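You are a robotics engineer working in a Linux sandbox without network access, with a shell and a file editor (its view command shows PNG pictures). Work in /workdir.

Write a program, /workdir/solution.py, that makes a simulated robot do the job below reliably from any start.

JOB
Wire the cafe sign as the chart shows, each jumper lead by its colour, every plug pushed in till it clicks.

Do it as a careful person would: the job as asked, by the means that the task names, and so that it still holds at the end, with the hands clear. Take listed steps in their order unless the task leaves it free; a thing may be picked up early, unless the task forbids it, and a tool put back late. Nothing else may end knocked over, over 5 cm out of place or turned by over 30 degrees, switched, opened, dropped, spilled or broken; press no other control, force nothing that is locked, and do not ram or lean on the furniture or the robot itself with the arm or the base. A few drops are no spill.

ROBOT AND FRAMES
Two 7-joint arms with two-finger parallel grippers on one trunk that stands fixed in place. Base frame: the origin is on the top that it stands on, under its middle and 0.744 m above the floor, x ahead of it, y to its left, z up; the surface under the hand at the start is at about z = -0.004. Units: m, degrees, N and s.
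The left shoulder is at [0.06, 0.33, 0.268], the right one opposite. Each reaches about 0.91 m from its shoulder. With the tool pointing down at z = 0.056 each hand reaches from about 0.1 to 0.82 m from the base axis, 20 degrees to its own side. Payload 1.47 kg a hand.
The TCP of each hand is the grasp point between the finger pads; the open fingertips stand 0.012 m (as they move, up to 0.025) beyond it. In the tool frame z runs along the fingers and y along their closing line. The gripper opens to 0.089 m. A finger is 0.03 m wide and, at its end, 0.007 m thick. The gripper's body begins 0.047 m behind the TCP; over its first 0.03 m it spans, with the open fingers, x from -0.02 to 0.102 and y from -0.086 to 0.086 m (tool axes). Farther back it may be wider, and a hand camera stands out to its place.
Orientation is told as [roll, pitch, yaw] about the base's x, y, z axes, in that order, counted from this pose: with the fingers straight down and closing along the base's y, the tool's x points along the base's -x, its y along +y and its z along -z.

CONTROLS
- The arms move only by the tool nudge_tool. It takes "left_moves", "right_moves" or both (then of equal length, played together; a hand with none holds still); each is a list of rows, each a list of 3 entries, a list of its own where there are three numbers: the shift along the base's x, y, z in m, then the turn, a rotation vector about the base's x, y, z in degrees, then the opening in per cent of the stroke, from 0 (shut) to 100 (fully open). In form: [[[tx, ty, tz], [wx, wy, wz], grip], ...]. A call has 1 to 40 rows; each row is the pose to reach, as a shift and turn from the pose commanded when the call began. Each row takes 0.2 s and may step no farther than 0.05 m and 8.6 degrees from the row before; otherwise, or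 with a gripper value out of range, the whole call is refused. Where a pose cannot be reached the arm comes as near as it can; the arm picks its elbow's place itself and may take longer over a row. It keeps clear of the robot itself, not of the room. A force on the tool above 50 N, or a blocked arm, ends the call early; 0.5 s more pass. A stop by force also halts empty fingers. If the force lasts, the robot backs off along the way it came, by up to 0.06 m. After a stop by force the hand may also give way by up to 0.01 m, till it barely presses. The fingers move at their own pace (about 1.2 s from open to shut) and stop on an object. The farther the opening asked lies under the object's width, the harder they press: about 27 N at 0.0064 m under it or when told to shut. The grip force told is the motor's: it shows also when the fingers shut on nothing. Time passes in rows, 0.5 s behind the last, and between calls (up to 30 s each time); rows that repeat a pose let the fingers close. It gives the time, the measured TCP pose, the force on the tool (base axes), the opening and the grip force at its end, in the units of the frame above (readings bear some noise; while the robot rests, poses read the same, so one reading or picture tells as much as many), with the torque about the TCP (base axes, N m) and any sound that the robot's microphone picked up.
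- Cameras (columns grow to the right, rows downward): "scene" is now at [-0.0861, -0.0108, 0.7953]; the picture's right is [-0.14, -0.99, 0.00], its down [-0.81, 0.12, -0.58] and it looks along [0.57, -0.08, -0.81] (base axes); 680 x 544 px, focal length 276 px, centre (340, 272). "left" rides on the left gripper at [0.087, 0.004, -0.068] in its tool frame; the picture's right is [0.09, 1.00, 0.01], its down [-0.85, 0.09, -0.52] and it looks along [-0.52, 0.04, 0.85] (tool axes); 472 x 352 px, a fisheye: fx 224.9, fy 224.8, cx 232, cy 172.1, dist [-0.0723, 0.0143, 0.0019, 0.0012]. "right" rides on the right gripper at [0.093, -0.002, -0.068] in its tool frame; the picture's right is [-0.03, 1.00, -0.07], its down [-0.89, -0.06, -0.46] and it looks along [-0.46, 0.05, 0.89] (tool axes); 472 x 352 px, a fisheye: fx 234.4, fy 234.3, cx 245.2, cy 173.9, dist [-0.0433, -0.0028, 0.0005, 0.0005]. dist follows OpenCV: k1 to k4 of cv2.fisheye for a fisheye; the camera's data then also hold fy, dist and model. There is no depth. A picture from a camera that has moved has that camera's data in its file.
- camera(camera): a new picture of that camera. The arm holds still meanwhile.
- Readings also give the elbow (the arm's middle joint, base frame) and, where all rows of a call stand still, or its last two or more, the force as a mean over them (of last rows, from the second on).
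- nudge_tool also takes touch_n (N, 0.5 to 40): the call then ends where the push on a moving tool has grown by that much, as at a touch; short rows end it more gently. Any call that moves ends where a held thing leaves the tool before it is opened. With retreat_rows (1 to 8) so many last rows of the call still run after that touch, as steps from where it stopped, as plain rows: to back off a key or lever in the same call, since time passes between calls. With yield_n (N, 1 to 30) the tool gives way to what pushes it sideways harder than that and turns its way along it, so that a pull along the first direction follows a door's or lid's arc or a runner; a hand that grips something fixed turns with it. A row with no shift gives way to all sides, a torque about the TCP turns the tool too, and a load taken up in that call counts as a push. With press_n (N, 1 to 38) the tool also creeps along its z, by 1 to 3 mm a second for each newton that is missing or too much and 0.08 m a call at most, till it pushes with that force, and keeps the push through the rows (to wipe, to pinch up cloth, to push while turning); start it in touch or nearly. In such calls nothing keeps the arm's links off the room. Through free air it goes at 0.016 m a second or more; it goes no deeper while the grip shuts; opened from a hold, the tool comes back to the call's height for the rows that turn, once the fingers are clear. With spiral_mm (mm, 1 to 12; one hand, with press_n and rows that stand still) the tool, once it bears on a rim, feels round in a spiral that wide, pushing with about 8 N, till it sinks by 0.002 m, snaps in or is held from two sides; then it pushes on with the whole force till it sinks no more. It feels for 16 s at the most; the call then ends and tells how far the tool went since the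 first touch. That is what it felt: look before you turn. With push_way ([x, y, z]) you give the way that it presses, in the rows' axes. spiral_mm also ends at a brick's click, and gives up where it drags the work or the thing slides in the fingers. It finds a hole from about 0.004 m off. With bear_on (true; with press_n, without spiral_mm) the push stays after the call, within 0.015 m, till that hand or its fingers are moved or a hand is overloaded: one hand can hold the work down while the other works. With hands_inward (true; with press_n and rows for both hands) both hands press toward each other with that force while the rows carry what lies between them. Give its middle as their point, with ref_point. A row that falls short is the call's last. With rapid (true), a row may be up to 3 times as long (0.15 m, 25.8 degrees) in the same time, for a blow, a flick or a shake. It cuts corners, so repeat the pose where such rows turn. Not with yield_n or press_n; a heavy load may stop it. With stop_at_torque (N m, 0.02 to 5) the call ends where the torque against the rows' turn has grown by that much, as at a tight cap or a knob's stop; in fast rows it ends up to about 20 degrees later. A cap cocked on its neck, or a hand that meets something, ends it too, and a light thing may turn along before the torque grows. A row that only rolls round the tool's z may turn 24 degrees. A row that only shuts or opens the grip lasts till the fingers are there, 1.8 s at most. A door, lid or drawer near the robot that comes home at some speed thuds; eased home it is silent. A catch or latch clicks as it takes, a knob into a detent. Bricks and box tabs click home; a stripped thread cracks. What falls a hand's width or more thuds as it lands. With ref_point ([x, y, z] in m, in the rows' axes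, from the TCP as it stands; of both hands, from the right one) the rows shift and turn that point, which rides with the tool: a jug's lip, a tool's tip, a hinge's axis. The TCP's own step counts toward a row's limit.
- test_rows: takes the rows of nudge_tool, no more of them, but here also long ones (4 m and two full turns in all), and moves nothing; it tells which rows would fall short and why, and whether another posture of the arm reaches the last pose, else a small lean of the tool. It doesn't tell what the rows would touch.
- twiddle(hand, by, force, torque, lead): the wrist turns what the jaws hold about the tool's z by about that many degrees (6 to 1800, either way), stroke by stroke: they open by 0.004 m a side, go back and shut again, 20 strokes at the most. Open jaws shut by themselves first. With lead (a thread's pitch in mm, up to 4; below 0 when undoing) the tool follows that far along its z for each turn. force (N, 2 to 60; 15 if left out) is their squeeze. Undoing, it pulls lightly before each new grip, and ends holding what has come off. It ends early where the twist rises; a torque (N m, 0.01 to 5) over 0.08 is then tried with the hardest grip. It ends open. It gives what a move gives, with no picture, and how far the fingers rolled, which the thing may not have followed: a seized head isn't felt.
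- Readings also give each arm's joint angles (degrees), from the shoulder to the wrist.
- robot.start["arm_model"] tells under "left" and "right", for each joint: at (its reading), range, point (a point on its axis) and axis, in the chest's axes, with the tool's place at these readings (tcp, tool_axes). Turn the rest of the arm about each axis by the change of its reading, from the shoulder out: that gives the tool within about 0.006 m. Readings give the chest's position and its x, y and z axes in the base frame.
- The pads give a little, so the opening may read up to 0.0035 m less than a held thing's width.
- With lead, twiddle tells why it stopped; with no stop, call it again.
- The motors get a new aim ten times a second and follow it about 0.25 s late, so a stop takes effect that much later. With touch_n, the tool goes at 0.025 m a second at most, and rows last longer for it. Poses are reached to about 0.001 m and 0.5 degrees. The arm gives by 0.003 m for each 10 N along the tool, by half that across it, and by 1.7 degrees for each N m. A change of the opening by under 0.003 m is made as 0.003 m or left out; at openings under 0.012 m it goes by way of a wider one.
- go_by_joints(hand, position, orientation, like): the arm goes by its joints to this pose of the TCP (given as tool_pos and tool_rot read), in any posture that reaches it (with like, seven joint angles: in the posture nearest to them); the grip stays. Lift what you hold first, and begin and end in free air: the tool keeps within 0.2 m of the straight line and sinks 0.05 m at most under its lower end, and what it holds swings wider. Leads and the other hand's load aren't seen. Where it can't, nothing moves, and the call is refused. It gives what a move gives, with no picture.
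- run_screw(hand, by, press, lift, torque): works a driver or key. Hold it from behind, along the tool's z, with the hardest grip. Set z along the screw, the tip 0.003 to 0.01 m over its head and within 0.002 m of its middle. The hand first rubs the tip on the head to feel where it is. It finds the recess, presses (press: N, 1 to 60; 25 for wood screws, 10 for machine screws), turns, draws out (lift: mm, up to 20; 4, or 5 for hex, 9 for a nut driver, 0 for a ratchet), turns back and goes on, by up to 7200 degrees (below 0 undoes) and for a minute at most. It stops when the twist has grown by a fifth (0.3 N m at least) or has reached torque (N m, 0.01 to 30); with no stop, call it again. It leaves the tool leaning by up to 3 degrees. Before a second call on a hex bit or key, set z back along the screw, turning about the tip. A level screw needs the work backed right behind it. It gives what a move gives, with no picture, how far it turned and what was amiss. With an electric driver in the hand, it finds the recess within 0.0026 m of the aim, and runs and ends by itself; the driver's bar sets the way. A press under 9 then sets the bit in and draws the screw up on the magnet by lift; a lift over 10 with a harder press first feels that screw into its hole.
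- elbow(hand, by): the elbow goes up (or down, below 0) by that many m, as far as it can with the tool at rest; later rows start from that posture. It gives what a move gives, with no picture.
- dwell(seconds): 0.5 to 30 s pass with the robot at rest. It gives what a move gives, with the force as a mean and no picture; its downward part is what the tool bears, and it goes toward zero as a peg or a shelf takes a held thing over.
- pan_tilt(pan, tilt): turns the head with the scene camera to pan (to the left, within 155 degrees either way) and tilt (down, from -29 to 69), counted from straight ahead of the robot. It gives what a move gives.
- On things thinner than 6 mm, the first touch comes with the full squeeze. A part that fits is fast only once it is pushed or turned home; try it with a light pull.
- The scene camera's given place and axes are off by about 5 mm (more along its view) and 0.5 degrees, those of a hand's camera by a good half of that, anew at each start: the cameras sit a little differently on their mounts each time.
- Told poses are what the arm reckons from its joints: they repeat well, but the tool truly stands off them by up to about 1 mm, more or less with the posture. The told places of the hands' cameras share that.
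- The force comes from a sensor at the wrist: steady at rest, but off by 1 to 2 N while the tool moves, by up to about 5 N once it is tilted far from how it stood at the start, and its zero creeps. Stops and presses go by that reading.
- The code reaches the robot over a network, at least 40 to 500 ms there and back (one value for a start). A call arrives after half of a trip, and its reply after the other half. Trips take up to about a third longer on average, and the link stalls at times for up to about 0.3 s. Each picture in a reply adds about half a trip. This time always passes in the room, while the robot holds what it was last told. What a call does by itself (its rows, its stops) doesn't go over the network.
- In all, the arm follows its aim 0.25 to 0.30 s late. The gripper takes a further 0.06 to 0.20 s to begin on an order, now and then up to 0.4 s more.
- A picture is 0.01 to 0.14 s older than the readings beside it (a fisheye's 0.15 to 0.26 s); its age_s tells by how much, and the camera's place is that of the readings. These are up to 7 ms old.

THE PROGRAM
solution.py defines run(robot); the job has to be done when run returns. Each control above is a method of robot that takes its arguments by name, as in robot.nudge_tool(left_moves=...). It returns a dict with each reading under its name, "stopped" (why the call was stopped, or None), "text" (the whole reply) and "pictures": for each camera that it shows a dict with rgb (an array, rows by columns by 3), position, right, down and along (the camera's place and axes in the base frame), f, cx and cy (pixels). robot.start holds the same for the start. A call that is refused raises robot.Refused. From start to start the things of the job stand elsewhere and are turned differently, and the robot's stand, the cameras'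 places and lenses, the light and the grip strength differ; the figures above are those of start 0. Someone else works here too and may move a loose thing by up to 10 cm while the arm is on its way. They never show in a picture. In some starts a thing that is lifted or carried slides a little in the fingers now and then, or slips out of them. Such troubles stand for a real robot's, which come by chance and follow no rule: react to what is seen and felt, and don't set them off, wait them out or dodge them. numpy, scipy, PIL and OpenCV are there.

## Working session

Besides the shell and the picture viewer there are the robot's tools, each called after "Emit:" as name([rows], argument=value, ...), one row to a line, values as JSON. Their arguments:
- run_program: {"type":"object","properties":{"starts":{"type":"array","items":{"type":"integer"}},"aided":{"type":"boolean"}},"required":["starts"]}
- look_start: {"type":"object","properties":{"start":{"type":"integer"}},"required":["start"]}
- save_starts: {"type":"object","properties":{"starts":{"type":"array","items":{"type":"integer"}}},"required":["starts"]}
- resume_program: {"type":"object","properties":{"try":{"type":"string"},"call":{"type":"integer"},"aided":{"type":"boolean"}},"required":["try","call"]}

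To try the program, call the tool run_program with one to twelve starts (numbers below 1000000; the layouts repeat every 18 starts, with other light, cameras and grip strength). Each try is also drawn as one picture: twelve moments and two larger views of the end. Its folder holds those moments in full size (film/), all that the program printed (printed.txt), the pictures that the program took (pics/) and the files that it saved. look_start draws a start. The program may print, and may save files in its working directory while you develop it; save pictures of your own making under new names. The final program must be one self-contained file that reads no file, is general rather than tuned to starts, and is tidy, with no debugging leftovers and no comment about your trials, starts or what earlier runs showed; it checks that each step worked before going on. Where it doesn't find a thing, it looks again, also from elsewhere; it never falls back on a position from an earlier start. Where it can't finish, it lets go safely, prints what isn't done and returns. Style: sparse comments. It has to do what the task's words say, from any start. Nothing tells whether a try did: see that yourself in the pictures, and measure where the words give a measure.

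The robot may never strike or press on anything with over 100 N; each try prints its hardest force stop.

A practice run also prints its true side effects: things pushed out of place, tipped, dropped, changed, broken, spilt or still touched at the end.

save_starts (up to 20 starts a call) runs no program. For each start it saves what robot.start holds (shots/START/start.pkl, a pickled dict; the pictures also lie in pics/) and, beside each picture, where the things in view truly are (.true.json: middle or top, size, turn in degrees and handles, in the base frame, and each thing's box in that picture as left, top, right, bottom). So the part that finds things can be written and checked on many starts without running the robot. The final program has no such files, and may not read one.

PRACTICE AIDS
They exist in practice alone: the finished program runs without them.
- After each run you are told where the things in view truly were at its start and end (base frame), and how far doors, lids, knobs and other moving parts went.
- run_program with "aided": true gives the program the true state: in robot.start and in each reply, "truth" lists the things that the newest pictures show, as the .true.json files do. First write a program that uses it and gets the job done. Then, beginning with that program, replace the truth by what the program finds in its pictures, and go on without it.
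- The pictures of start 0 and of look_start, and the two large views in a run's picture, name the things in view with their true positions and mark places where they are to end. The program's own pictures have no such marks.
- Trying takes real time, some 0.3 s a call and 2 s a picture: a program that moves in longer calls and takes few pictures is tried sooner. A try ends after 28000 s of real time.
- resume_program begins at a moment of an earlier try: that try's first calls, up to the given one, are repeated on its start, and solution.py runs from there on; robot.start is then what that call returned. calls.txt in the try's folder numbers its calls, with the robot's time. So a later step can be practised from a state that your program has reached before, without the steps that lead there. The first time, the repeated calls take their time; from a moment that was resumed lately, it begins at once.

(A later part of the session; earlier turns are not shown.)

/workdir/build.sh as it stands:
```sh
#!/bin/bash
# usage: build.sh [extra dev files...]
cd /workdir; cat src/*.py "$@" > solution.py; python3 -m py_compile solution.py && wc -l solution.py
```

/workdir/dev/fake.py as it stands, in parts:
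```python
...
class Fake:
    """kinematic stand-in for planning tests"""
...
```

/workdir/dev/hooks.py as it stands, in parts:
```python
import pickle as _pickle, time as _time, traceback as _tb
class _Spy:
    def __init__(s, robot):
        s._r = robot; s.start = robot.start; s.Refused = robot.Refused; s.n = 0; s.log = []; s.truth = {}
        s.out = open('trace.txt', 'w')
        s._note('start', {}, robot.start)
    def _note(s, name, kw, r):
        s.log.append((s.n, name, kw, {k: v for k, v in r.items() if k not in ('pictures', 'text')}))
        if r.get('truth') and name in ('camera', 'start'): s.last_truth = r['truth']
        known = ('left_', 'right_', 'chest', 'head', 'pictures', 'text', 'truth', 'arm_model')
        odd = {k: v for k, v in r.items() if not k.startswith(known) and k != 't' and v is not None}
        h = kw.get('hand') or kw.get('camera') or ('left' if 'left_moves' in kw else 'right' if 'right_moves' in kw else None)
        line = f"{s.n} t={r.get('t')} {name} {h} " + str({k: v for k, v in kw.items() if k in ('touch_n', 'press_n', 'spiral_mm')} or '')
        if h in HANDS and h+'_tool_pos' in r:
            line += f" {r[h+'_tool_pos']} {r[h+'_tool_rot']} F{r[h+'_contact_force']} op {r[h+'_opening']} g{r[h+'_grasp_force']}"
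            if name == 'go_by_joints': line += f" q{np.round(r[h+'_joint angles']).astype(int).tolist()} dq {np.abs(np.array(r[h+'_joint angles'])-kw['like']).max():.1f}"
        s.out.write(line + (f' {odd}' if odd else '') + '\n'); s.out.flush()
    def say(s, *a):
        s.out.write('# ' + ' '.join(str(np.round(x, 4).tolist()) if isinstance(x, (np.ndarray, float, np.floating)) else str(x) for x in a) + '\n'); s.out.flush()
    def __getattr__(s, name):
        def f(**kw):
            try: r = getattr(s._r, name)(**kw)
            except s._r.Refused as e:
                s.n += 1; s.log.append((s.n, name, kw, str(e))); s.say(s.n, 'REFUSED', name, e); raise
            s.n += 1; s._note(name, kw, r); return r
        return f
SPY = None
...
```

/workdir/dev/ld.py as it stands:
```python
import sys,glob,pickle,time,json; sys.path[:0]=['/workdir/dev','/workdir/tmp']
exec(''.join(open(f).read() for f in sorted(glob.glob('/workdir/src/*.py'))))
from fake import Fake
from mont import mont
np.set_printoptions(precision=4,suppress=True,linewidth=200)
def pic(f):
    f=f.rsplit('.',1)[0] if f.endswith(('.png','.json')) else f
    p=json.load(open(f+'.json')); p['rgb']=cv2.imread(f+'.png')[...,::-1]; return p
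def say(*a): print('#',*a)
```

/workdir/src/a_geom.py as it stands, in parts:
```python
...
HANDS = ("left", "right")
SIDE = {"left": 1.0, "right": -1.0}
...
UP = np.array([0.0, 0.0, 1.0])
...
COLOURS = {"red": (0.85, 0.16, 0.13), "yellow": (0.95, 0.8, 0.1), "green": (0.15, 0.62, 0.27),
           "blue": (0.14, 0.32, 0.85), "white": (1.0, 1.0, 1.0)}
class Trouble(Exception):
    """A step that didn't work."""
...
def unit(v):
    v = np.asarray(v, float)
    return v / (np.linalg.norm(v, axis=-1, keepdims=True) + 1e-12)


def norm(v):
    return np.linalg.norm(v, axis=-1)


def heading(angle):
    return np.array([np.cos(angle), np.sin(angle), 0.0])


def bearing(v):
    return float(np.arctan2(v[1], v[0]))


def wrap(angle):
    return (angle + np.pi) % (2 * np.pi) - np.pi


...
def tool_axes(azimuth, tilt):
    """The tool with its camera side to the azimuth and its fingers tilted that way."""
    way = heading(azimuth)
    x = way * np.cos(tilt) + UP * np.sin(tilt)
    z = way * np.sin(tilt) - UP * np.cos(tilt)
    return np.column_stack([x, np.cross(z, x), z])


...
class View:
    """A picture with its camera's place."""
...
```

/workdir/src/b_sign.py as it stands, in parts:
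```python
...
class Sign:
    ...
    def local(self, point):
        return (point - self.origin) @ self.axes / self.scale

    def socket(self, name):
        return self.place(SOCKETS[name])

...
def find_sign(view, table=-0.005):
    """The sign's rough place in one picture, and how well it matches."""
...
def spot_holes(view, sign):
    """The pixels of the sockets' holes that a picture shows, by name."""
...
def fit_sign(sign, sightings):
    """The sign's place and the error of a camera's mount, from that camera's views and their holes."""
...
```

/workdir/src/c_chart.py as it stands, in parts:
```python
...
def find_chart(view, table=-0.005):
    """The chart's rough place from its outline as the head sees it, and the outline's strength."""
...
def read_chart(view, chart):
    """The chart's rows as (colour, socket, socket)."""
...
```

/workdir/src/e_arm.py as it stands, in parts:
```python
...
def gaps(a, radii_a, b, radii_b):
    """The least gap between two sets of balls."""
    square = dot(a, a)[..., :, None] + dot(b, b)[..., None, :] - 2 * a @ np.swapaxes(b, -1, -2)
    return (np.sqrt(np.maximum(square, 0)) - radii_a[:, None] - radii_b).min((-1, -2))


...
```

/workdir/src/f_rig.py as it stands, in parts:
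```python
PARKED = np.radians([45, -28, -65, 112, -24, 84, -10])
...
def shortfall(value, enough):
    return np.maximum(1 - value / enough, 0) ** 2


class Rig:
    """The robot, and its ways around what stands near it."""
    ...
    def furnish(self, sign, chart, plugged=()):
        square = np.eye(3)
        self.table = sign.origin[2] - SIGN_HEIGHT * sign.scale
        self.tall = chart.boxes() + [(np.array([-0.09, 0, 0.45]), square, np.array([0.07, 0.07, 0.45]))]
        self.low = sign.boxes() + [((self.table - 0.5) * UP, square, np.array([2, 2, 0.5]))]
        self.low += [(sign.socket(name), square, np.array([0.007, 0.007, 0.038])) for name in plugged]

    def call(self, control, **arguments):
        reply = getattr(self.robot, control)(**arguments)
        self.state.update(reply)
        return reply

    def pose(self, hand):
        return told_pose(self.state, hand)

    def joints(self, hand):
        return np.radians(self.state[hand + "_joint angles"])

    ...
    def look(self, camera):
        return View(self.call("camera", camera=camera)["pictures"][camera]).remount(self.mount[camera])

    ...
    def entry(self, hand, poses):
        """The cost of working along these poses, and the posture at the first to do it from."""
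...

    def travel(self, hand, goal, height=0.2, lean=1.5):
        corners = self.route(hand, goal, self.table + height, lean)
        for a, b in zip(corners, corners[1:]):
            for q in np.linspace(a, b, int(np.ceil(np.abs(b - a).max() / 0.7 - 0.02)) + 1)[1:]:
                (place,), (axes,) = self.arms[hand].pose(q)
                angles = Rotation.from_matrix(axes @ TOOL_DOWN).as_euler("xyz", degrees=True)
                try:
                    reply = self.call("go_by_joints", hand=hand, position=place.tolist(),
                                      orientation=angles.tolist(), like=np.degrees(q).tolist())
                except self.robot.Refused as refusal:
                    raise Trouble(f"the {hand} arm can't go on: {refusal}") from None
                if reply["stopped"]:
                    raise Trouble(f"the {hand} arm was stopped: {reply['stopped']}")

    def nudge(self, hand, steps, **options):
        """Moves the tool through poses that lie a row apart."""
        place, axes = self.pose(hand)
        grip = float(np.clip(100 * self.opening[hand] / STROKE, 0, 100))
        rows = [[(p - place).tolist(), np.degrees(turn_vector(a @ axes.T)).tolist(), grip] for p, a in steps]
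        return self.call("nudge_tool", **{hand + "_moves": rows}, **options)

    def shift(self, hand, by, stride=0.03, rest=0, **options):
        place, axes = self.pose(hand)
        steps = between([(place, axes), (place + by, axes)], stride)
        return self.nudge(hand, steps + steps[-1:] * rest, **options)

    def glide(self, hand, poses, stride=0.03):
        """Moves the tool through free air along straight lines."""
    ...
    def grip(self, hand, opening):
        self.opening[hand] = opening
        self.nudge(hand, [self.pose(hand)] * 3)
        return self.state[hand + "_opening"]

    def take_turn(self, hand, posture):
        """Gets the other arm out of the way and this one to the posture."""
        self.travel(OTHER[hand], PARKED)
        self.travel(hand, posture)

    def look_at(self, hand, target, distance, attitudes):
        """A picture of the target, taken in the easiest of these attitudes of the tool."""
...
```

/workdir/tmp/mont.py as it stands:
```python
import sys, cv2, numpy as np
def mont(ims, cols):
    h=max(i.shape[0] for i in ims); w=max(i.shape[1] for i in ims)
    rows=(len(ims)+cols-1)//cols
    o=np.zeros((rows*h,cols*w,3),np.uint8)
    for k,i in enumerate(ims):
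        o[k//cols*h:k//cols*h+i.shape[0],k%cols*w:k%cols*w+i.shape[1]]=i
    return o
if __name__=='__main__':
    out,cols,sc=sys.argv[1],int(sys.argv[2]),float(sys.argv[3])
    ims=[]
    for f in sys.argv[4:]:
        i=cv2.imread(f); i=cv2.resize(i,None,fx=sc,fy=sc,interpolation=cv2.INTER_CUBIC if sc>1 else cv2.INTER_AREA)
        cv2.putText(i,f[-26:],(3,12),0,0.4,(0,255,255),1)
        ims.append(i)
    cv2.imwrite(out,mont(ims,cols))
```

```bash
cd /workdir && cat > src/d_plug.py <<'E'


# ---------------------------------------------------------------- the plugs

PLUG_HALF, PIN_TIP, PIN_LENGTH = 0.006, 0.021, 0.010


class Plug:
    """The middle of a plug's body and the way its pin points."""

    def __init__(self, centre, axis, crowding=0.0):
        self.centre, self.axis, self.crowding = np.array(centre, float), unit(axis), crowding
E
cat > src/g_job.py <<'E'


# ---------------------------------------------------------------- the job

PICK_TILT = np.radians(52)
PLUG_TILT = PICK_TILT - np.pi / 2
HELD_AXIS = np.array([np.cos(PICK_TILT), 0, np.sin(PICK_TILT)])
HELD_CENTRE = np.array([-0.0040, 0, 0.0295])
CARRY_HEIGHT, HOP_HEIGHT, LANDING_REACH = 0.29, 0.085, 0.19
LEANS = np.radians(range(-180, 180, 15))


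def stop(centre, azimuth, tilt):
    """A point on a way: the place of a held plug's middle and the tool's attitude."""
    return np.array([*centre, azimuth, tilt])


def held_pose(point):
    axes = tool_axes(*point[3:])
    return point[:3] - axes @ HELD_CENTRE, axes


def poses_along(stops):
    points = [stops[0]]
    for a, b in zip(stops, stops[1:]):
        points += list(np.linspace(a, b, int(norm(b[3:] - a[3:]) / 0.22) + 2)[1:])
    return [held_pose(point) for point in points]


class Job:
    def __init__(self, robot):
        self.rig = Rig(robot)
        self.sign = self.chart = None
        self.signs, self.wiring, self.plugged = {}, [], []

    def refurnish(self, more=()):
        self.rig.furnish(self.sign, self.chart, [*self.plugged, *more])

    def survey(self):
        rig = self.rig
        scene = View(rig.state["pictures"]["scene"])
        self.sign, _ = find_sign(scene)
        self.chart, _ = find_chart(scene)
        self.refurnish()
        for hand in HANDS:
            rig.grip(hand, 0.027)
            side, yaw = SIDE[hand], np.degrees(self.sign.yaw)
            sightings = []
            for v, distance, azimuth, tilt in ((-0.07, 0.27, 180, 0), (0.12, 0.27, 180, 0), (0, 0.3, -90, 40),
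                                               (0, 0.2, 0, 20), (0.02, 0.27, 90, -20)):
                view = rig.look_at(hand, self.sign.place((0.02, side * v, 0)), distance,
                                   [(yaw + side * azimuth + d, tilt) for d in (-20, 0, 20)])
                holes = spot_holes(view, self.sign)
                if holes:
                    sightings.append((view, holes))
            self.sign, rig.mount[hand], sag = fit_sign(self.sign, sightings)
            say('sign', hand, self.sign.origin, self.sign.yaw, self.sign.scale, rig.mount[hand], sag, [len(h) for _, h in sightings])
            self.signs[hand] = self.sign
            self.refurnish()
        view = rig.look_at("right", self.chart.place(0, 0.18), 0.28,
                           [(np.degrees(self.chart.yaw) + d, tilt) for d in (-10, 0, 10) for tilt in (-30, -38)])
        self.wiring = read_chart(view, self.chart)
        say(self.wiring)

    # ------------------------------------------------------------ planning

    def high(self, point, height):
        return np.array([point[0], point[1], self.sign.origin[2] + height])

    def pick_stops(self, plug, top):
        azimuth = bearing(plug.axis)
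        return [stop(top, azimuth, 0), stop(plug.centre + 0.07 * UP, azimuth, PICK_TILT),
                stop(plug.centre, azimuth, PICK_TILT)]

    def plug_stops(self, hand, name, lean):
        hole = self.signs[hand].socket(name)
        home = hole + (PIN_TIP - PIN_LENGTH) * UP
        back = home - 0.07 * tool_axes(lean, PLUG_TILT)[:, 2]
        return [stop(point, lean, PLUG_TILT) for point in (hole + HOP_HEIGHT * UP, home, back, back + 0.07 * UP)]

    def landing_stops(self, spot, hole, lean):
        """A way on which the hanging plug touches down at the spot and lies over toward the hole."""
        toward = (hole - spot) * (1, 1, 0)
        top = spot + 0.04 * heading(lean) - 0.02 * unit(toward)
        stops = [stop(self.high(top, CARRY_HEIGHT), lean, 0)]
        start, end = top + 0.245 * UP, hole + HOP_HEIGHT * UP
        for part in np.linspace(0, 1, 6)[:-1]:
            stops.append(stop(start + (end - start) * (np.sin(part * 1.2) / np.sin(1.2),) * np.array([1, 1, 0])
                              + (end - start) * UP * part ** 1.3, lean, PLUG_TILT * part))
        return stops

    def cost_at(self, hand, point):
        """How awkward a pose is for the arm, and how near it brings the camera to the wired leads."""
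        place, axes = held_pose(point)
        cost = self.rig.entry(hand, [(place, axes)])[0]
        low = place + self.rig.arms[hand].hand_balls @ axes.T
        for _, a, b in self.wiring:
            if a in self.plugged and b in self.plugged:
                arch = np.linspace(self.sign.socket(a), self.sign.socket(b), 8) + 0.035 * UP
                cost += shortfall(max(gaps(low, self.rig.arms[hand].hand_radii, arch, np.zeros(8)), 0), 0.05)
        return cost

    def lean_costs(self, hand, name):
        return np.array([self.cost_at(hand, self.plug_stops(hand, name, lean)[1]) for lean in LEANS])

    def landing_spots(self, colour, name):
        hole = self.sign.socket(name)
        for angle in np.radians(range(0, 360, 6)):
            spot = hole + LANDING_REACH * heading(angle)
            u, v, _ = self.sign.local(spot)
            if colour != "white" and abs(u + 0.08) < 0.012 and abs(v) < 0.135:
                yield Plug(spot + PLUG_HALF * UP, heading(angle), 2 * shortfall(0.167 - abs(v), 0.07))
            elif colour == "white" and v > 0.28 and -0.12 < u < 0.03:
                yield Plug([*spot[:2], self.rig.table + 0.01], heading(angle))

    def plan_first(self, hand, colour, ends):
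        """The socket for a lead's first plug, the stops to it and the posture to set out from."""
        options = []
        for first, second in (ends, ends[::-1]):
            now = self.lean_costs(hand, first)
            self.refurnish([first])
            later = {other: self.lean_costs(other, second).min() for other in HANDS}
            for spot in self.landing_spots(colour, first):
                azimuth = bearing(spot.axis)
                after = min(later[other] + np.mean([min(self.cost_at(other, stop(spot.centre, azimuth + d, PICK_TILT)), 4)
                                                    for d in (-0.3, 0, 0.3)]) for other in HANDS)
                under = 3 * shortfall(abs(wrap(LEANS - azimuth)), 2.4)
                options += [(cost + after + spot.crowding, first, lean, spot) for cost, lean in zip(now + under, LEANS)]
            self.refurnish()
        for cost, name, lean, spot in sorted(options, key=lambda option: option[0])[:40]:
            stops = self.landing_stops(spot.centre, self.sign.socket(name), lean) + self.plug_stops(hand, name, lean)
            strain, posture = self.rig.entry(hand, poses_along(stops))
            if np.isfinite(cost + strain):
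                say('plan', colour, hand, name, 'lean', np.degrees(lean), 'spot', spot.centre, self.sign.local(spot.centre), np.degrees(bearing(spot.axis)), cost, strain)
                return name, stops, posture
        raise Trouble("no way to a socket")

    def plan_second(self, plug, name):
        """The hand for a lead's second plug, its stops to the plug and to the socket, and its posture."""
        options, azimuth = [], bearing(plug.axis)
        picking = self.pick_stops(plug, self.high(plug.centre, 0.16))
        lifted = stop(self.high(plug.centre - 0.03 * plug.axis, HOP_HEIGHT), azimuth, PICK_TILT)
        for hand in HANDS:
            cost = self.cost_at(hand, picking[-1])
            if np.isfinite(cost):
                options += [(cost + more + 0.15 * abs(wrap(lean - azimuth)), hand, azimuth + wrap(lean - azimuth))
                            for more, lean in zip(self.lean_costs(hand, name), LEANS) if np.isfinite(more)]
        for cost, hand, lean in sorted(options):
            plugging = [lifted, *self.plug_stops(hand, name, lean)]
            strain, posture = self.rig.entry(hand, poses_along(picking + plugging))
            if np.isfinite(strain):
                say('plan2', hand, name, 'az', np.degrees(azimuth), 'lean', np.degrees(lean), cost, strain)
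                return hand, picking, plugging, posture
        raise Trouble("no way to the plug")

    # ------------------------------------------------------------ handling

    def pick(self, hand, colour, plug, stops):
        rig = self.rig
        rig.opening[hand] = 0.027
        rig.glide(hand, poses_along([*stops[:-1], stops[-1] + stop(0.025 * UP, 0, 0)]))
        plug = self.look_again(hand, colour, plug)
        rig.glide(hand, [held_pose(stop(plug.centre + 0.005 * UP, bearing(plug.axis), PICK_TILT))])
        rig.shift(hand, -0.012 * UP, 0.001, touch_n=3)
        rig.shift(hand, 0.001 * UP)
        if abs(rig.grip(hand, 0) - 0.012) > 0.002:
            raise Trouble("the fingers missed the plug")
        self.look_held(hand, colour)

    def push_home(self, hand, rest, limit):
        rig, drift = self.rig, np.zeros(3)
        for _ in range(45):
            force = rig.force(hand) - rest
            if force[2] > limit:
                break
            aside = force * (1, 1, 0)
            drift += 0.00003 * aside
            reply = rig.shift(hand, 0.00025 * aside + (norm(aside) < 3) * (drift - 0.0018 * UP), rest=2)
            if reply.get("heard"):
                return True
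        return False

    def ease(self, hand, rest):
        for _ in range(6):
            force = self.rig.force(hand) - rest
            if norm(force) < 4:
                break
            self.rig.shift(hand, 0.00028 * force, rest=2)

    def plug_in(self, hand, colour, name, stops):
        rig = self.rig
        home = held_pose(stops[-3])
        rig.glide(hand, poses_along([*stops[:-3], stops[-3] + stop(0.03 * UP, 0, 0)]), 0.015)
        self.look_held(hand, colour)
        for _ in range(2):
            rig.nudge(hand, [(home[0] + (PIN_LENGTH + 0.004) * UP, home[1])] * 3)
        rest = rig.force(hand)
        say('hover', name, self.signs[hand].socket(name))
        rig.shift(hand, -0.013 * UP, 0.0007, touch_n=3)
        say('touch above home', rig.pose(hand)[0][2] - home[0][2])
        if rig.pose(hand)[0][2] > home[0][2] + 0.0065:
            rig.nudge(hand, [rig.pose(hand)] * 10, press_n=8, spiral_mm=5, push_way=[0, 0, -1],
                      ref_point=(home[1] @ (HELD_CENTRE + PIN_TIP * HELD_AXIS)).tolist())
        clicked = self.push_home(hand, rest, 38)
        say('clicked', clicked, rig.pose(hand)[0] - home[0])
        self.ease(hand, rest)
        rig.grip(hand, 0.027)
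        rig.glide(hand, poses_along(stops[-2:]))
        if not clicked:
            raise Trouble("no click")
        self.plugged.append(name)
        self.refurnish()

    def first_plug(self, colour, ends):
        rig = self.rig
        plugs = self.search(colour)
        middle = np.mean([plug.centre for plug in plugs], 0)
        options = []
        for plug, hand in itertools.product(plugs, HANDS):
            stops = self.pick_stops(plug, self.high(middle, CARRY_HEIGHT))
            cost, posture = rig.entry(hand, poses_along(stops))
            options.append((cost + plug.crowding, hand, plug, stops, posture))
        cost, hand, plug, picking, posture = min(options, key=lambda option: option[0])
        say('pick', colour, hand, plug.centre, np.degrees(bearing(plug.axis)), [round(float(o[0]), 2) for o in options])
        if not np.isfinite(cost):
            raise Trouble("no way to the plug")
        rig.take_turn(hand, posture)
        name, plugging, posture = self.plan_first(hand, colour, ends)
        self.pick(hand, colour, plug, picking)
        rig.glide(hand, poses_along(picking[-2::-1]))
        rig.travel(hand, posture, 0.33, 0.7)
        rig.call("dwell", seconds=3)
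        self.plug_in(hand, colour, name, plugging)

    def second_plug(self, colour, name):
        plug, = self.search(colour)
        hand, picking, plugging, posture = self.plan_second(plug, name)
        self.rig.take_turn(hand, posture)
        self.pick(hand, colour, plug, picking)
        self.plug_in(hand, colour, name, plugging)

    def work(self):
        self.survey()
        for colour, *ends in self.wiring:
            self.first_plug(colour, ends)
            self.second_plug(colour, [name for name in ends if name not in self.plugged][0])
        for hand in HANDS:
            self.rig.travel(hand, PARKED)


def run(robot):
    Job(robot).work()
E
python3 - <<'E'
s=open('/workdir/src/f_rig.py').read()
s=s.replace("/ 0.7 - 0.02)) + 1)","/ 0.7 - 0.15)) + 1)")
s=s.replace("""    def travel(self, hand, goal, height=0.2, lean=1.5):
""","""    def travel(self, hand, goal, height=0.2, lean=1.5):
""")
open('/workdir/src/f_rig.py','w').write(s)
s=open('/workdir/dev/hooks.py').read()
s=s.replace("if r.get('truth') and name in ('camera', 'start'): s.last_truth = r['truth']","""if r.get('truth'):
            for c in COLOURS:
                t = [x for x in r['truth'] if x['name'].startswith(c)]
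                if len(t) == 3: s.truth[c] = t""")
s=s.replace("odd = {k: v for k, v in r.items() if not k.startswith(known) and k != 't' and v is not None}","odd = {k: v for k, v in r.items() if not k.startswith(known) and k not in ('t', 'taken') and 'allow a turn' not in k and v is not None}")
s=s.replace("        s.out.write(line +","""        if s.colour in s.truth and name != 'camera': line += ' | ' + ' '.join(f"{x['centre']}y{x['yaw']:.0f}t{x['tilt']}" for x in s.truth[s.colour] if 'plug' in x['name'])
        s.out.write(line +""")
s=s.replace("class _Spy:\n","class _Spy:\n    colour = None\n")
open('/workdir/dev/hooks.py','w').write(s)
E
cat > dev/truth.py <<'E'

def true_plugs(things):
    lead = [t for t in things if 'lead' in t['name']][0]; out = []
    for t in things:
        if 'plug' in t['name']:
            c = np.array(t['centre']); a = heading(np.radians(t['yaw'] - 90)); tl = np.radians(t['tilt'])
            opts = [s * a * np.sin(tl) + z * UP * np.cos(tl) for s in (1, -1) for z in (-1, 1)]
            d = [norm(np.array(lead['corners']) - (c - 0.02 * o)).min() for o in opts]
            o = opts[int(np.argmin(d))] if min(d) < 0.012 else max(opts[::2], key=lambda o: o @ (c - lead['centre']))
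            out.append(Plug(c, o))
    return out
E
cat > dev/aid.py <<'E'

def _loose(job, colour):
    return [p for p in true_plugs(SPY.truth[colour]) if all(norm(p.centre - job.sign.socket(n) - 0.011 * UP) > 0.006 for n in job.plugged)]
def _search(job, colour):
    SPY.colour = colour
    ps = _loose(job, colour); m = np.mean([p.centre for p in ps], 0)
    hand = 'left' if job.sign.local(m)[1] > 0.2 else 'right' if job.sign.local(m)[1] < -0.2 else max(HANDS, key=lambda h: norm(job.rig.joints(h) - PARKED))
    job.rig.look_at(hand, m, 0.3 if len(ps) == 2 else 0.24, [(a, 15) for a in ((-90, 90) if len(ps) == 2 else (0, 180))])
    ps = _loose(job, colour)
    say('found', [(p.centre.tolist(), job.sign.local(p.centre).round(3).tolist(), round(np.degrees(bearing(p.axis))), p.axis[2].round(2).item()) for p in ps])
    return ps
def _again(job, hand, colour, plug):
    job.rig.look(hand)
    p = min(_loose(job, colour), key=lambda p: norm(p.centre - plug.centre))
    if norm(p.centre - plug.centre) > 0.002: say('MOVED', p.centre - plug.centre)
    return p
def _held(job, hand, colour):
    job.rig.look(hand); place, axes = job.rig.pose(hand)
    p = min(true_plugs(SPY.truth[colour]), key=lambda p: norm(p.centre - place))
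    say('held', (p.centre - place) @ axes - HELD_CENTRE, np.degrees(np.arccos(abs(p.axis @ axes @ HELD_AXIS))))
Job.search, Job.look_again, Job.look_held = _search, _again, _held
E
./build.sh dev/truth.py dev/aid.py dev/hooks.py
cat > dev/t_plan.py <<'E'
exec(open('/workdir/dev/ld.py').read()); exec(open('/workdir/dev/truth.py').read())
def say(*a): print('  ',*[np.round(x,2) if isinstance(x,(np.ndarray,float,np.floating)) else x for x in a])
W=[('red','SUPPLY','FLASHER IN')]+[(c,'FLASHER '+n,'LETTER '+l) for c,n,l in zip(['yellow','green','blue','white'],'1234','CAFE')]
for n in map(int,sys.argv[1:]):
    f=Fake(globals(),n); job=Job(f); sc=View(f.start['pictures']['scene']); job.sign=find_sign(sc)[0]; job.chart=find_chart(sc)[0]
    job.signs={h:job.sign for h in HANDS}; job.wiring=W; job.refurnish(); t=time.time()
    print(n,job.sign.origin,np.degrees(job.sign.yaw))
    for h in HANDS: job.rig.travel(h,PARKED)
    for c,*ends in W:
        h='left' if c in('yellow','blue') else 'right'
        try: job.plan_first(h,c,ends)
        except Trouble as e: print(c,e)
        job.plugged+=ends; job.refurnish()
    print(time.time()-t)
E
python3 dev/t_plan.py 0 9 14 6 5
```

```text
1017 solution.py
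0 [ 0.519  -0.048   0.0425] 0.0
   plan red right SUPPLY lean -90.0 spot [ 0.44 -0.05  0.05] [-0.08  0.    0.01] 132.0 0.73 0.51
   plan yellow left LETTER C lean -165.0 spot [0.45 0.01 0.05] [-0.07  0.06  0.01] 102.0 1.63 0.44
   plan green right FLASHER 2 lean 120.0 spot [ 0.44 -0.14  0.05] [-0.08 -0.09  0.01] -144.0 3.71 1.23
   plan blue left FLASHER 3 lean 90.0 spot [ 0.45 -0.11  0.05] [-0.07 -0.07  0.01] -138.0 4.37 0.71
white no way to a socket
6.700367450714111
9 [0.4513 0.1048 0.0425] 9.0
   plan red right SUPPLY lean -75.0 spot [0.38 0.1  0.05] [-0.07  0.01  0.01] 138.0 0.83 0.44
   plan yellow left LETTER C lean -120.0 spot [0.36 0.15 0.05] [-0.08  0.05  0.01] 114.0 0.96 0.48
   plan green right FLASHER 2 lean 150.0 spot [0.38 0.01 0.05] [-0.09 -0.08  0.01] -138.0 3.39 0.9
   plan blue left FLASHER 3 lean 75.0 spot [0.37 0.05 0.05] [-0.09 -0.04  0.01] -138.0 4.35 0.26
white no way to a socket
7.385045766830444
14 [0.4725 0.0143 0.0425] 6.000000000000001
   plan red right SUPPLY lean -75.0 spot [0.39 0.01 0.05] [-0.08  0.    0.01] 138.0 0.74 0.28
   plan yellow left LETTER C lean -150.0 spot [0.4  0.06 0.05] [-0.07  0.06  0.01] 108.0 1.12 0.41
   plan green right FLASHER 2 lean 135.0 spot [ 0.4  -0.08  0.05] [-0.08 -0.09  0.01] -138.0 3.08 0.62
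   plan blue left FLASHER 3 lean 75.0 spot [ 0.4  -0.04  0.05] [-0.08 -0.05  0.01] -138.0 4.33 0.29
white no way to a socket
6.95667290687561
6 [0.4381 0.1099 0.0425] 1.5000000000000002
   plan red right SUPPLY lean -60.0 spot [0.36 0.11 0.05] [-0.08  0.    0.01] 132.0 0.78 0.75
   plan yellow left LETTER C lean -120.0 spot [0.35 0.16 0.05] [-0.08  0.05  0.01] 108.0 0.74 0.29
   plan green right FLASHER 2 lean -180.0 spot [0.34 0.23 0.05] [-0.09  0.12  0.01] 150.0 3.55 1.62
   plan blue left FLASHER 3 lean 75.0 spot [0.35 0.06 0.05] [-0.09 -0.05  0.01] -144.0 4.33 0.24
white no way to a socket
6.964581251144409
5 [ 0.4545 -0.0564  0.0425] -1.5000000000000002
   plan red right SUPPLY lean -60.0 spot [ 0.39 -0.04  0.05] [-0.07  0.01  0.01] 126.0 0.68 0.28
   plan yellow left FLASHER 1 lean 60.0 spot [ 0.36 -0.17  0.05] [-0.09 -0.11  0.01] -150.0 1.33 0.9
   plan green right FLASHER 2 lean 105.0 spot [ 0.36 -0.13  0.05] [-0.09 -0.08  0.01] -150.0 2.85 1.43
   plan blue left FLASHER 3 lean 75.0 spot [ 0.37 -0.11  0.05] [-0.08 -0.05  0.01] -144.0 4.36 0.95
white no way to a socket
7.07150673866272
```

```bash
cd /workdir && cat > dev/t_cost.py <<'E'
exec(open('/workdir/dev/ld.py').read())
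W=[('red','SUPPLY','FLASHER IN')]+[(c,'FLASHER '+n,'LETTER '+l) for c,n,l in zip(['yellow','green','blue','white'],'1234','CAFE')]
fmt=lambda cs:''.join('.' if not np.isfinite(c) else str(min(9,int(c*3))) for c in cs)
for order in (W,W[::-1]):
  rows={}
  for n in map(int,sys.argv[1:]):
    f=Fake(globals(),n); job=Job(f); sc=View(f.start['pictures']['scene']); job.sign=find_sign(sc)[0]; job.chart=find_chart(sc)[0]
    job.signs={h:job.sign for h in HANDS}; job.wiring=W; job.refurnish()
    for h in HANDS: job.rig.travel(h,PARKED)
    for c,*ends in order:
        for e in ends: rows.setdefault(c[0]+' '+e[-2:],[]).append(' '.join(h[0].upper()+fmt(job.lean_costs(h,e)) for h in HANDS))
        job.plugged+=ends; job.refurnish()
  print('      '+' | '.join([' '.join(['-180  -90   0     90     ']*2)]*(len(sys.argv)-1)))
  for k,v in rows.items(): print(k,' | '.join(v))
E
python3 dev/t_cost.py 0 9 5
```

```text
      -180  -90   0     90      -180  -90   0     90      | -180  -90   0     90      -180  -90   0     90      | -180  -90   0     90      -180  -90   0     90     
r LY L12...............3113421 R2100000001259...42201222 | L11003.........5101101111 R110000000024.....7310111 | L213............532213432 R210010000000111122202222
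r IN L112.............91111112 R22220000128.......411222 | L1111008......72100110111 R11111000015........72111 | L22249..........312211222 R2222000000126....3202222
y  1 L17..............31011111 R27.................21222 | L129.........931000110111 R139.................5211 | L28............6202211222 R38.........9......312222
y  C L002.............21112221 R00010001353233.631111100 | L....03.......48.211111.. R....11002442238.721111.. | L..14.........9.92122345. R..211001353323.52122228.
g  2 L27..............20000111 R38.................92222 | L13..........821000000111 R24...................421 | L38............4100001222 R38.................12223
g  A L10126.........9321111101 R00134333..56788641211100 | L....22336.966463211111.. R....34334..699...842119. | L..1357......99532122227. R..245435..666854312222..
b  3 L28.............510000111 R38..................3222 | L24..........611000000111 R24....................32 | L39...........93100001222 R49.................91223
b  F L001123.......52100001100 R001334.69..6......212100 | L....22896...3221000121.. R....23495...........428. | L..323497...94320001222.. R..334596...658..931122..
w  4 L39.............310000112 R49...................223 | L34..........510000001012 R35....................63 | L49...........52100000123 R59..................6134
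w  E L001112.59..7410000000000 R111333.4............2000 | L....11894...10000000129. R....54494.............5. | L..522384...31000000111.. R..633494...6........12..
      -180  -90   0     90      -180  -90   0     90      | -180  -90   0     90      -180  -90   0     90      | -180  -90   0     90      -180  -90   0     90     
w  4 L111113.........310000011 R222211223............122 | L111100000111100000001001 R1125201128............52 | L22110247.....52100000022 R2222122202..........6022
w  E L000000113596410000000000 R11022220224.........2000 | L....0000000000000000129. R....4311014...........5. | L..51111022221000000111.. R..5223202226........12..
b  3 L32111..................8 R4322112227.............8 | L62211001133323.......... R6343201125.............. | L4322136......9.........7 R43321222014............7
b  F L0000114......5.211112210 R000222212224......323210 | L....00000011119.111232.. R....11110114........538. | L..211222565448.1111333.. R..322321222349..932232..
g  2 L43326..................9 R5443122214.............9 | L743211117..644.......... R7453211113.............. | L543325.................9 R55431222012............8
g  A L10014.........7..4.22211 R000220002222358..5.22210 | L....00001342111..49822.. R....1100011247...989219. | L..1234......747.8483338. R..123101222223..749332..
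y  1 L4645...................9 R5555332213.............9 | L74633228....85.......... R75943221128............. | L59555..................9 R685533220015...........9
y  C L002............864.22331 R000100000002223384.22210 | L....03.......311349812.. R....110000002344455711.. | L..14.........9434483356. R..211000000222234493338.
r LY L35.................7..63 R4454100001259...6..6..44 | L33554.........521..67.83 R335521000024.....9.96..3 | L448............54..6..64 R44541000000011224.96..44
r IN L55.....................9 R66.83211128............9 | L859.439......99......... R868.7321125............. | L65.99..................9 R76.8321000127..........9
```

```bash
cd /workdir && python3 - <<'E'
s=open('src/g_job.py').read()
i=s.index('    def landing_stops'); j=s.index('    def cost_at')
s=s[:i]+'''    def landing_stops(self, spot, lean):
        """A way on which the hanging plug touches down at the spot and lies over."""
        stops = []
        for back, height, hang, tilt in ((-0.025, CARRY_HEIGHT, 0.04, 0), (-0.02, 0.235, 0.04, 0.2),
                                         (0.05, 0.20, 0.03, 0.5), (0.12, 0.15, 0.01, 0.8), (0.16, 0.10, 0, 1)):
            place = spot.centre - back * spot.axis + hang * heading(lean)
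            stops.append(stop(self.high(place, height), lean, tilt * PLUG_TILT))
        return stops

'''+s[j:]
i=s.index('    def landing_spots'); j=s.index('    def plan_second')
s=s[:i]+'''    def landing_spots(self, anchor, target):
        """Places on the letters where a lead's free plug may wait, each with the cost of going on from there."""
        later = {hand: self.lean_costs(hand, target).min() for hand in HANDS}
        spots = []
        for u, v, angle in itertools.product((-0.08, -0.095), np.linspace(-0.12, 0.12, 13), range(90, 271, 18)):
            spot = Plug(self.sign.place((u, v, PLUG_HALF)), heading(self.sign.yaw + np.radians(angle)))
            line = spot.centre - self.sign.socket(anchor)
            bend = abs(wrap(bearing(line) - bearing(spot.axis)))
            if 0.15 < norm(line) < 0.195 and bend < 0.6:
                stops = [stop(spot.centre, bearing(spot.axis) + d, PICK_TILT) for d in (-0.35, -0.15, 0.15, 0.35)]
                cost = min(later[hand] + np.mean([min(self.cost_at(hand, point), 4) for point in stops]) for hand in HANDS)
                spots.append((cost + bend + 2 * shortfall(0.167 - abs(v), 0.08) - 15 * (u + 0.08), spot))
        return sorted(spots, key=lambda option: option[0])

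    def plan_first(self, hand, colour, ends):
        """The socket for a lead's first plug, the stops to it and the posture to set out from."""
        options = []
        for first, second in (ends, ends[::-1]):
            now = self.lean_costs(hand, first)
            self.refurnish([first])
            for after, spot in self.landing_spots(first, second):
                under = 3 * shortfall(abs(wrap(LEANS - bearing(spot.axis))), 2.4)
                options += [(cost + after, first, lean, spot) for cost, lean in zip(now + under, LEANS)]
            self.refurnish()
        for cost, name, lean, spot in sorted(options, key=lambda option: option[0])[:80]:
            stops = self.landing_stops(spot, lean) + self.plug_stops(hand, name, lean)
            strain, posture = self.rig.entry(hand, poses_along(stops))
            if np.isfinite(cost + strain):
                say('plan', colour, hand, name, 'lean', np.degrees(lean), 'spot', spot.centre, self.sign.local(spot.centre), np.degrees(bearing(spot.axis)), cost, strain)
                return name, stops, posture
        raise Trouble("no way to a socket")

'''+s[j:]
s=s.replace("CARRY_HEIGHT, HOP_HEIGHT, LANDING_REACH = 0.29, 0.085, 0.19","CARRY_HEIGHT, HOP_HEIGHT = 0.29, 0.085")
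s=s.replace("        rig.glide(hand, poses_along([*stops[:-3], stops[-3] + stop(0.03 * UP, 0, 0)]), 0.015)\n","        for point in [*stops[:-3], stops[-3] + stop(0.03 * UP, 0, 0)][:5 * (len(stops) > 6)]:\n            rig.glide(hand, [held_pose(point)], 0.015)\n        rig.glide(hand, poses_along([*stops[5 * (len(stops) > 6):-3], stops[-3] + stop(0.03 * UP, 0, 0)]), 0.015)\n")
open('src/g_job.py','w').write(s)
E
sed -i 's/np.round(x,2) if/np.round(x,3) if/' dev/t_plan.py; ./build.sh dev/truth.py dev/aid.py dev/hooks.py; python3 dev/t_plan.py 0 9 6 5
```

```text
1017 solution.py
0 [ 0.519  -0.048   0.0425] 0.0
   plan red right SUPPLY lean -90.0 spot [ 0.439 -0.048  0.048] [-0.08   0.     0.006] 126.0 0.83 0.511
   plan yellow left LETTER C lean -165.0 spot [ 0.439 -0.008  0.048] [-0.08   0.04   0.006] 108.0 1.743 0.438
   plan green right LETTER A lean -165.0 spot [0.439 0.072 0.048] [-0.08   0.12   0.006] 90.0 2.252 1.222
   plan blue left FLASHER 3 lean 90.0 spot [ 0.439 -0.048  0.048] [-0.08   0.     0.006] -126.0 1.616 0.376
   plan white right LETTER E lean 150.0 spot [ 0.424 -0.088  0.048] [-0.095 -0.04   0.006] -90.0 2.339 0.224
19.130488634109497
9 [0.4513 0.1048 0.0425] 9.0
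   plan red right SUPPLY lean -75.0 spot [0.372 0.092 0.048] [-0.08   0.     0.006] 135.0 0.916 0.379
   plan yellow left FLASHER 1 lean 60.0 spot [0.363 0.152 0.048] [-0.08   0.06   0.006] 171.0 1.06 0.279
   plan green right LETTER A lean -75.0 spot [0.353 0.211 0.048] [-0.08   0.12   0.006] 117.0 2.188 2.63
   plan blue left FLASHER 3 lean 60.0 spot [0.345 0.169 0.048] [-0.095  0.08   0.006] -171.0 1.218 0.227
   plan white right FLASHER 4 lean 165.0 spot [0.339 0.208 0.048] [-0.095  0.12   0.006] -153.0 4.408 1.996
20.80891513824463
6 [0.4381 0.1099 0.0425] 1.5000000000000002
   plan red right FLASHER IN lean -75.0 spot [0.357 0.168 0.048] [-0.08   0.06   0.006] 145.5 0.822 0.56
   plan yellow left LETTER C lean -120.0 spot [0.357 0.148 0.048] [-0.08   0.04   0.006] 109.5 0.779 0.284
   plan green right LETTER A lean -75.0 spot [0.355 0.228 0.048] [-0.08   0.12   0.006] 109.5 2.216 1.734
   plan blue left FLASHER 3 lean 60.0 spot [0.341 0.187 0.048] [-0.095  0.08   0.006] -178.5 1.206 0.219
   plan white right LETTER E lean 165.0 spot [0.344 0.067 0.048] [-0.095 -0.04   0.006] -88.5 2.743 1.408
21.79917073249817
5 [ 0.4545 -0.0564  0.0425] -1.5000000000000002
   plan red right FLASHER IN lean -75.0 spot [ 0.376 -0.014  0.048] [-0.08   0.04   0.006] 142.5 0.73 0.305
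   plan yellow left LETTER C lean -150.0 spot [ 0.376 -0.014  0.048] [-0.08   0.04   0.006] 106.5 1.474 1.107
   plan green right FLASHER 2 lean 105.0 spot [ 0.373 -0.094  0.048] [-0.08  -0.04   0.006] -127.5 1.96 1.423
   plan blue left FLASHER 3 lean 60.0 spot [0.377 0.046 0.048] [-0.08   0.1    0.006] -163.5 1.472 0.384
   plan white right LETTER E lean 120.0 spot [ 0.359 -0.094  0.048] [-0.095 -0.04   0.006] -91.5 2.643 1.253
21.87167239189148
```

Emit:
run_program(starts=[0,9], aided=true)

```text
start 0: the program ran to its end; ended at 182 s after 115 calls; force stops 0; side effects: none; picture: runs/010_start0/film.png
truly, at the start (base frame, m): red jumper lead middle [0.431, -0.412, 0.003]; red jumper plug middle [0.553, -0.383, 0.007], turned 114.0 degrees; red jumper plug middle [0.343, -0.374, 0.007], turned 13.0 degrees; yellow jumper lead middle [0.513, 0.329, 0.003]; yellow jumper plug middle [0.635, 0.301, 0.007], turned 74.0 degrees; yellow jumper plug middle [0.4, 0.375, 0.007], turned 62.0 degrees; green jumper lead middle [0.442, -0.482, 0.003]; green jumper plug middle [0.561, -0.504, 0.007], turned 71.0 degrees; green jumper plug middle [0.32, -0.467, 0.007], turned 74.0 degrees; blue jumper lead middle [0.481, 0.236, 0.003]; blue jumper plug middle [0.602, 0.267, 0.007], turned 104.0 degrees; blue jumper plug middle [0.36, 0.229, 0.007], turned 83.0 degrees; white jumper lead middle [0.42, -0.32, 0.003]; white jumper plug middle [0.547, -0.337, 0.007], turned 74.0 degrees; white jumper plug middle [0.299, -0.311, 0.007], turned 105.0 degrees; black parts tray middle [0.434, -0.399, 0.003], turned 87.0 degrees
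truly, at the end (base frame, m): red jumper lead middle [0.489, -0.135, 0.073]; red jumper plug middle [0.409, -0.052, 0.051], turned -129.0 degrees; red jumper plug middle [0.555, -0.185, 0.058], turned -164.0 degrees; yellow jumper lead middle [0.513, 0.329, 0.003]; yellow jumper plug middle [0.635, 0.301, 0.007], turned 74.0 degrees; yellow jumper plug middle [0.4, 0.375, 0.007], turned 62.0 degrees; green jumper lead middle [0.442, -0.482, 0.003]; green jumper plug middle [0.32, -0.467, 0.007], turned 74.0 degrees; blue jumper lead middle [0.481, 0.236, 0.003]; blue jumper plug middle [0.602, 0.267, 0.007], turned 104.0 degrees; blue jumper plug middle [0.36, 0.229, 0.007], turned 83.0 degrees; white jumper lead middle [0.42, -0.32, 0.003]; white jumper plug middle [0.547, -0.337, 0.007], turned 74.0 degrees; white jumper plug middle [0.299, -0.311, 0.007], turned 105.0 degrees; cafe sign board middle [0.506, -0.046, 0.019], turned 91.0 degrees; black parts tray middle [0.434, -0.399, 0.003], turned 87.0 degrees
lug
    self.plug_in(hand, colour, name, plugging)
    ~~~~~~~~~~~~^^^^^^^^^^^^^^^^^^^^^^^^^^^^^^
  File "solution.py", line 900, in plug_in
    raise Trouble("no click")
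<run_path>.Trouble: no click

start 9: the program ran to its end; ended at 207 s after 109 calls; force stops 0; side effects: none; picture: runs/010_start9/film.png
truly, at the start (base frame, m): red jumper lead middle [0.476, -0.279, 0.004]; red jumper plug middle [0.59, -0.242, 0.007], turned 82.0 degrees; red jumper plug middle [0.362, -0.33, 0.007], turned 106.0 degrees; yellow jumper lead middle [0.352, 0.499, 0.004]; yellow jumper plug middle [0.476, 0.497, 0.007], turned 102.0 degrees; yellow jumper plug middle [0.225, 0.475, 0.007], turned 113.0 degrees; green jumper lead middle [0.476, -0.314, 0.005]; green jumper plug middle [0.594, -0.359, 0.007], turned 81.0 degrees; green jumper plug middle [0.35, -0.297, 0.007], turned 101.0 degrees; blue jumper lead middle [0.362, 0.395, 0.004]; blue jumper plug middle [0.485, 0.411, 0.007], turned 108.0 degrees; blue jumper plug middle [0.245, 0.416, 0.007], turned 68.0 degrees; white jumper lead middle [0.453, -0.202, 0.004]; white jumper plug middle [0.577, -0.166, 0.008], turned 96.0 degrees; white jumper plug middle [0.336, -0.19, 0.007], turned 83.0 degrees; wiring chart middle [0.203, 0.038, 0.13], turned 99.0 degrees
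truly, at the end (base frame, m): red jumper lead middle [0.441, 0.022, 0.072]; red jumper plug middle [0.511, -0.031, 0.059], turned 28.0 degrees; red jumper plug middle [0.342, 0.099, 0.05], turned 54.0 degrees; yellow jumper lead middle [0.352, 0.499, 0.004]; yellow jumper plug middle [0.476, 0.497, 0.007], turned 102.0 degrees; yellow jumper plug middle [0.225, 0.475, 0.007], turned 113.0 degrees; green jumper lead middle [0.478, -0.315, 0.004]; green jumper plug middle [0.595, -0.359, 0.007], turned 84.0 degrees; green jumper plug middle [0.353, -0.291, 0.007], turned 95.0 degrees; blue jumper lead middle [0.362, 0.395, 0.004]; blue jumper plug middle [0.485, 0.411, 0.007], turned 108.0 degrees; blue jumper plug middle [0.245, 0.416, 0.007], turned 68.0 degrees; white jumper lead middle [0.453, -0.202, 0.004]; white jumper plug middle [0.578, -0.166, 0.008], turned 97.0 degrees; white jumper plug middle [0.336, -0.19, 0.007], turned 83.0 degrees; black parts tray middle [0.489, -0.268, 0.004], turned 96.0 degrees
lug
    self.plug_in(hand, colour, name, plugging)
    ~~~~~~~~~~~~^^^^^^^^^^^^^^^^^^^^^^^^^^^^^^
  File "solution.py", line 900, in plug_in
    raise Trouble("no click")
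<run_path>.Trouble: no click
```

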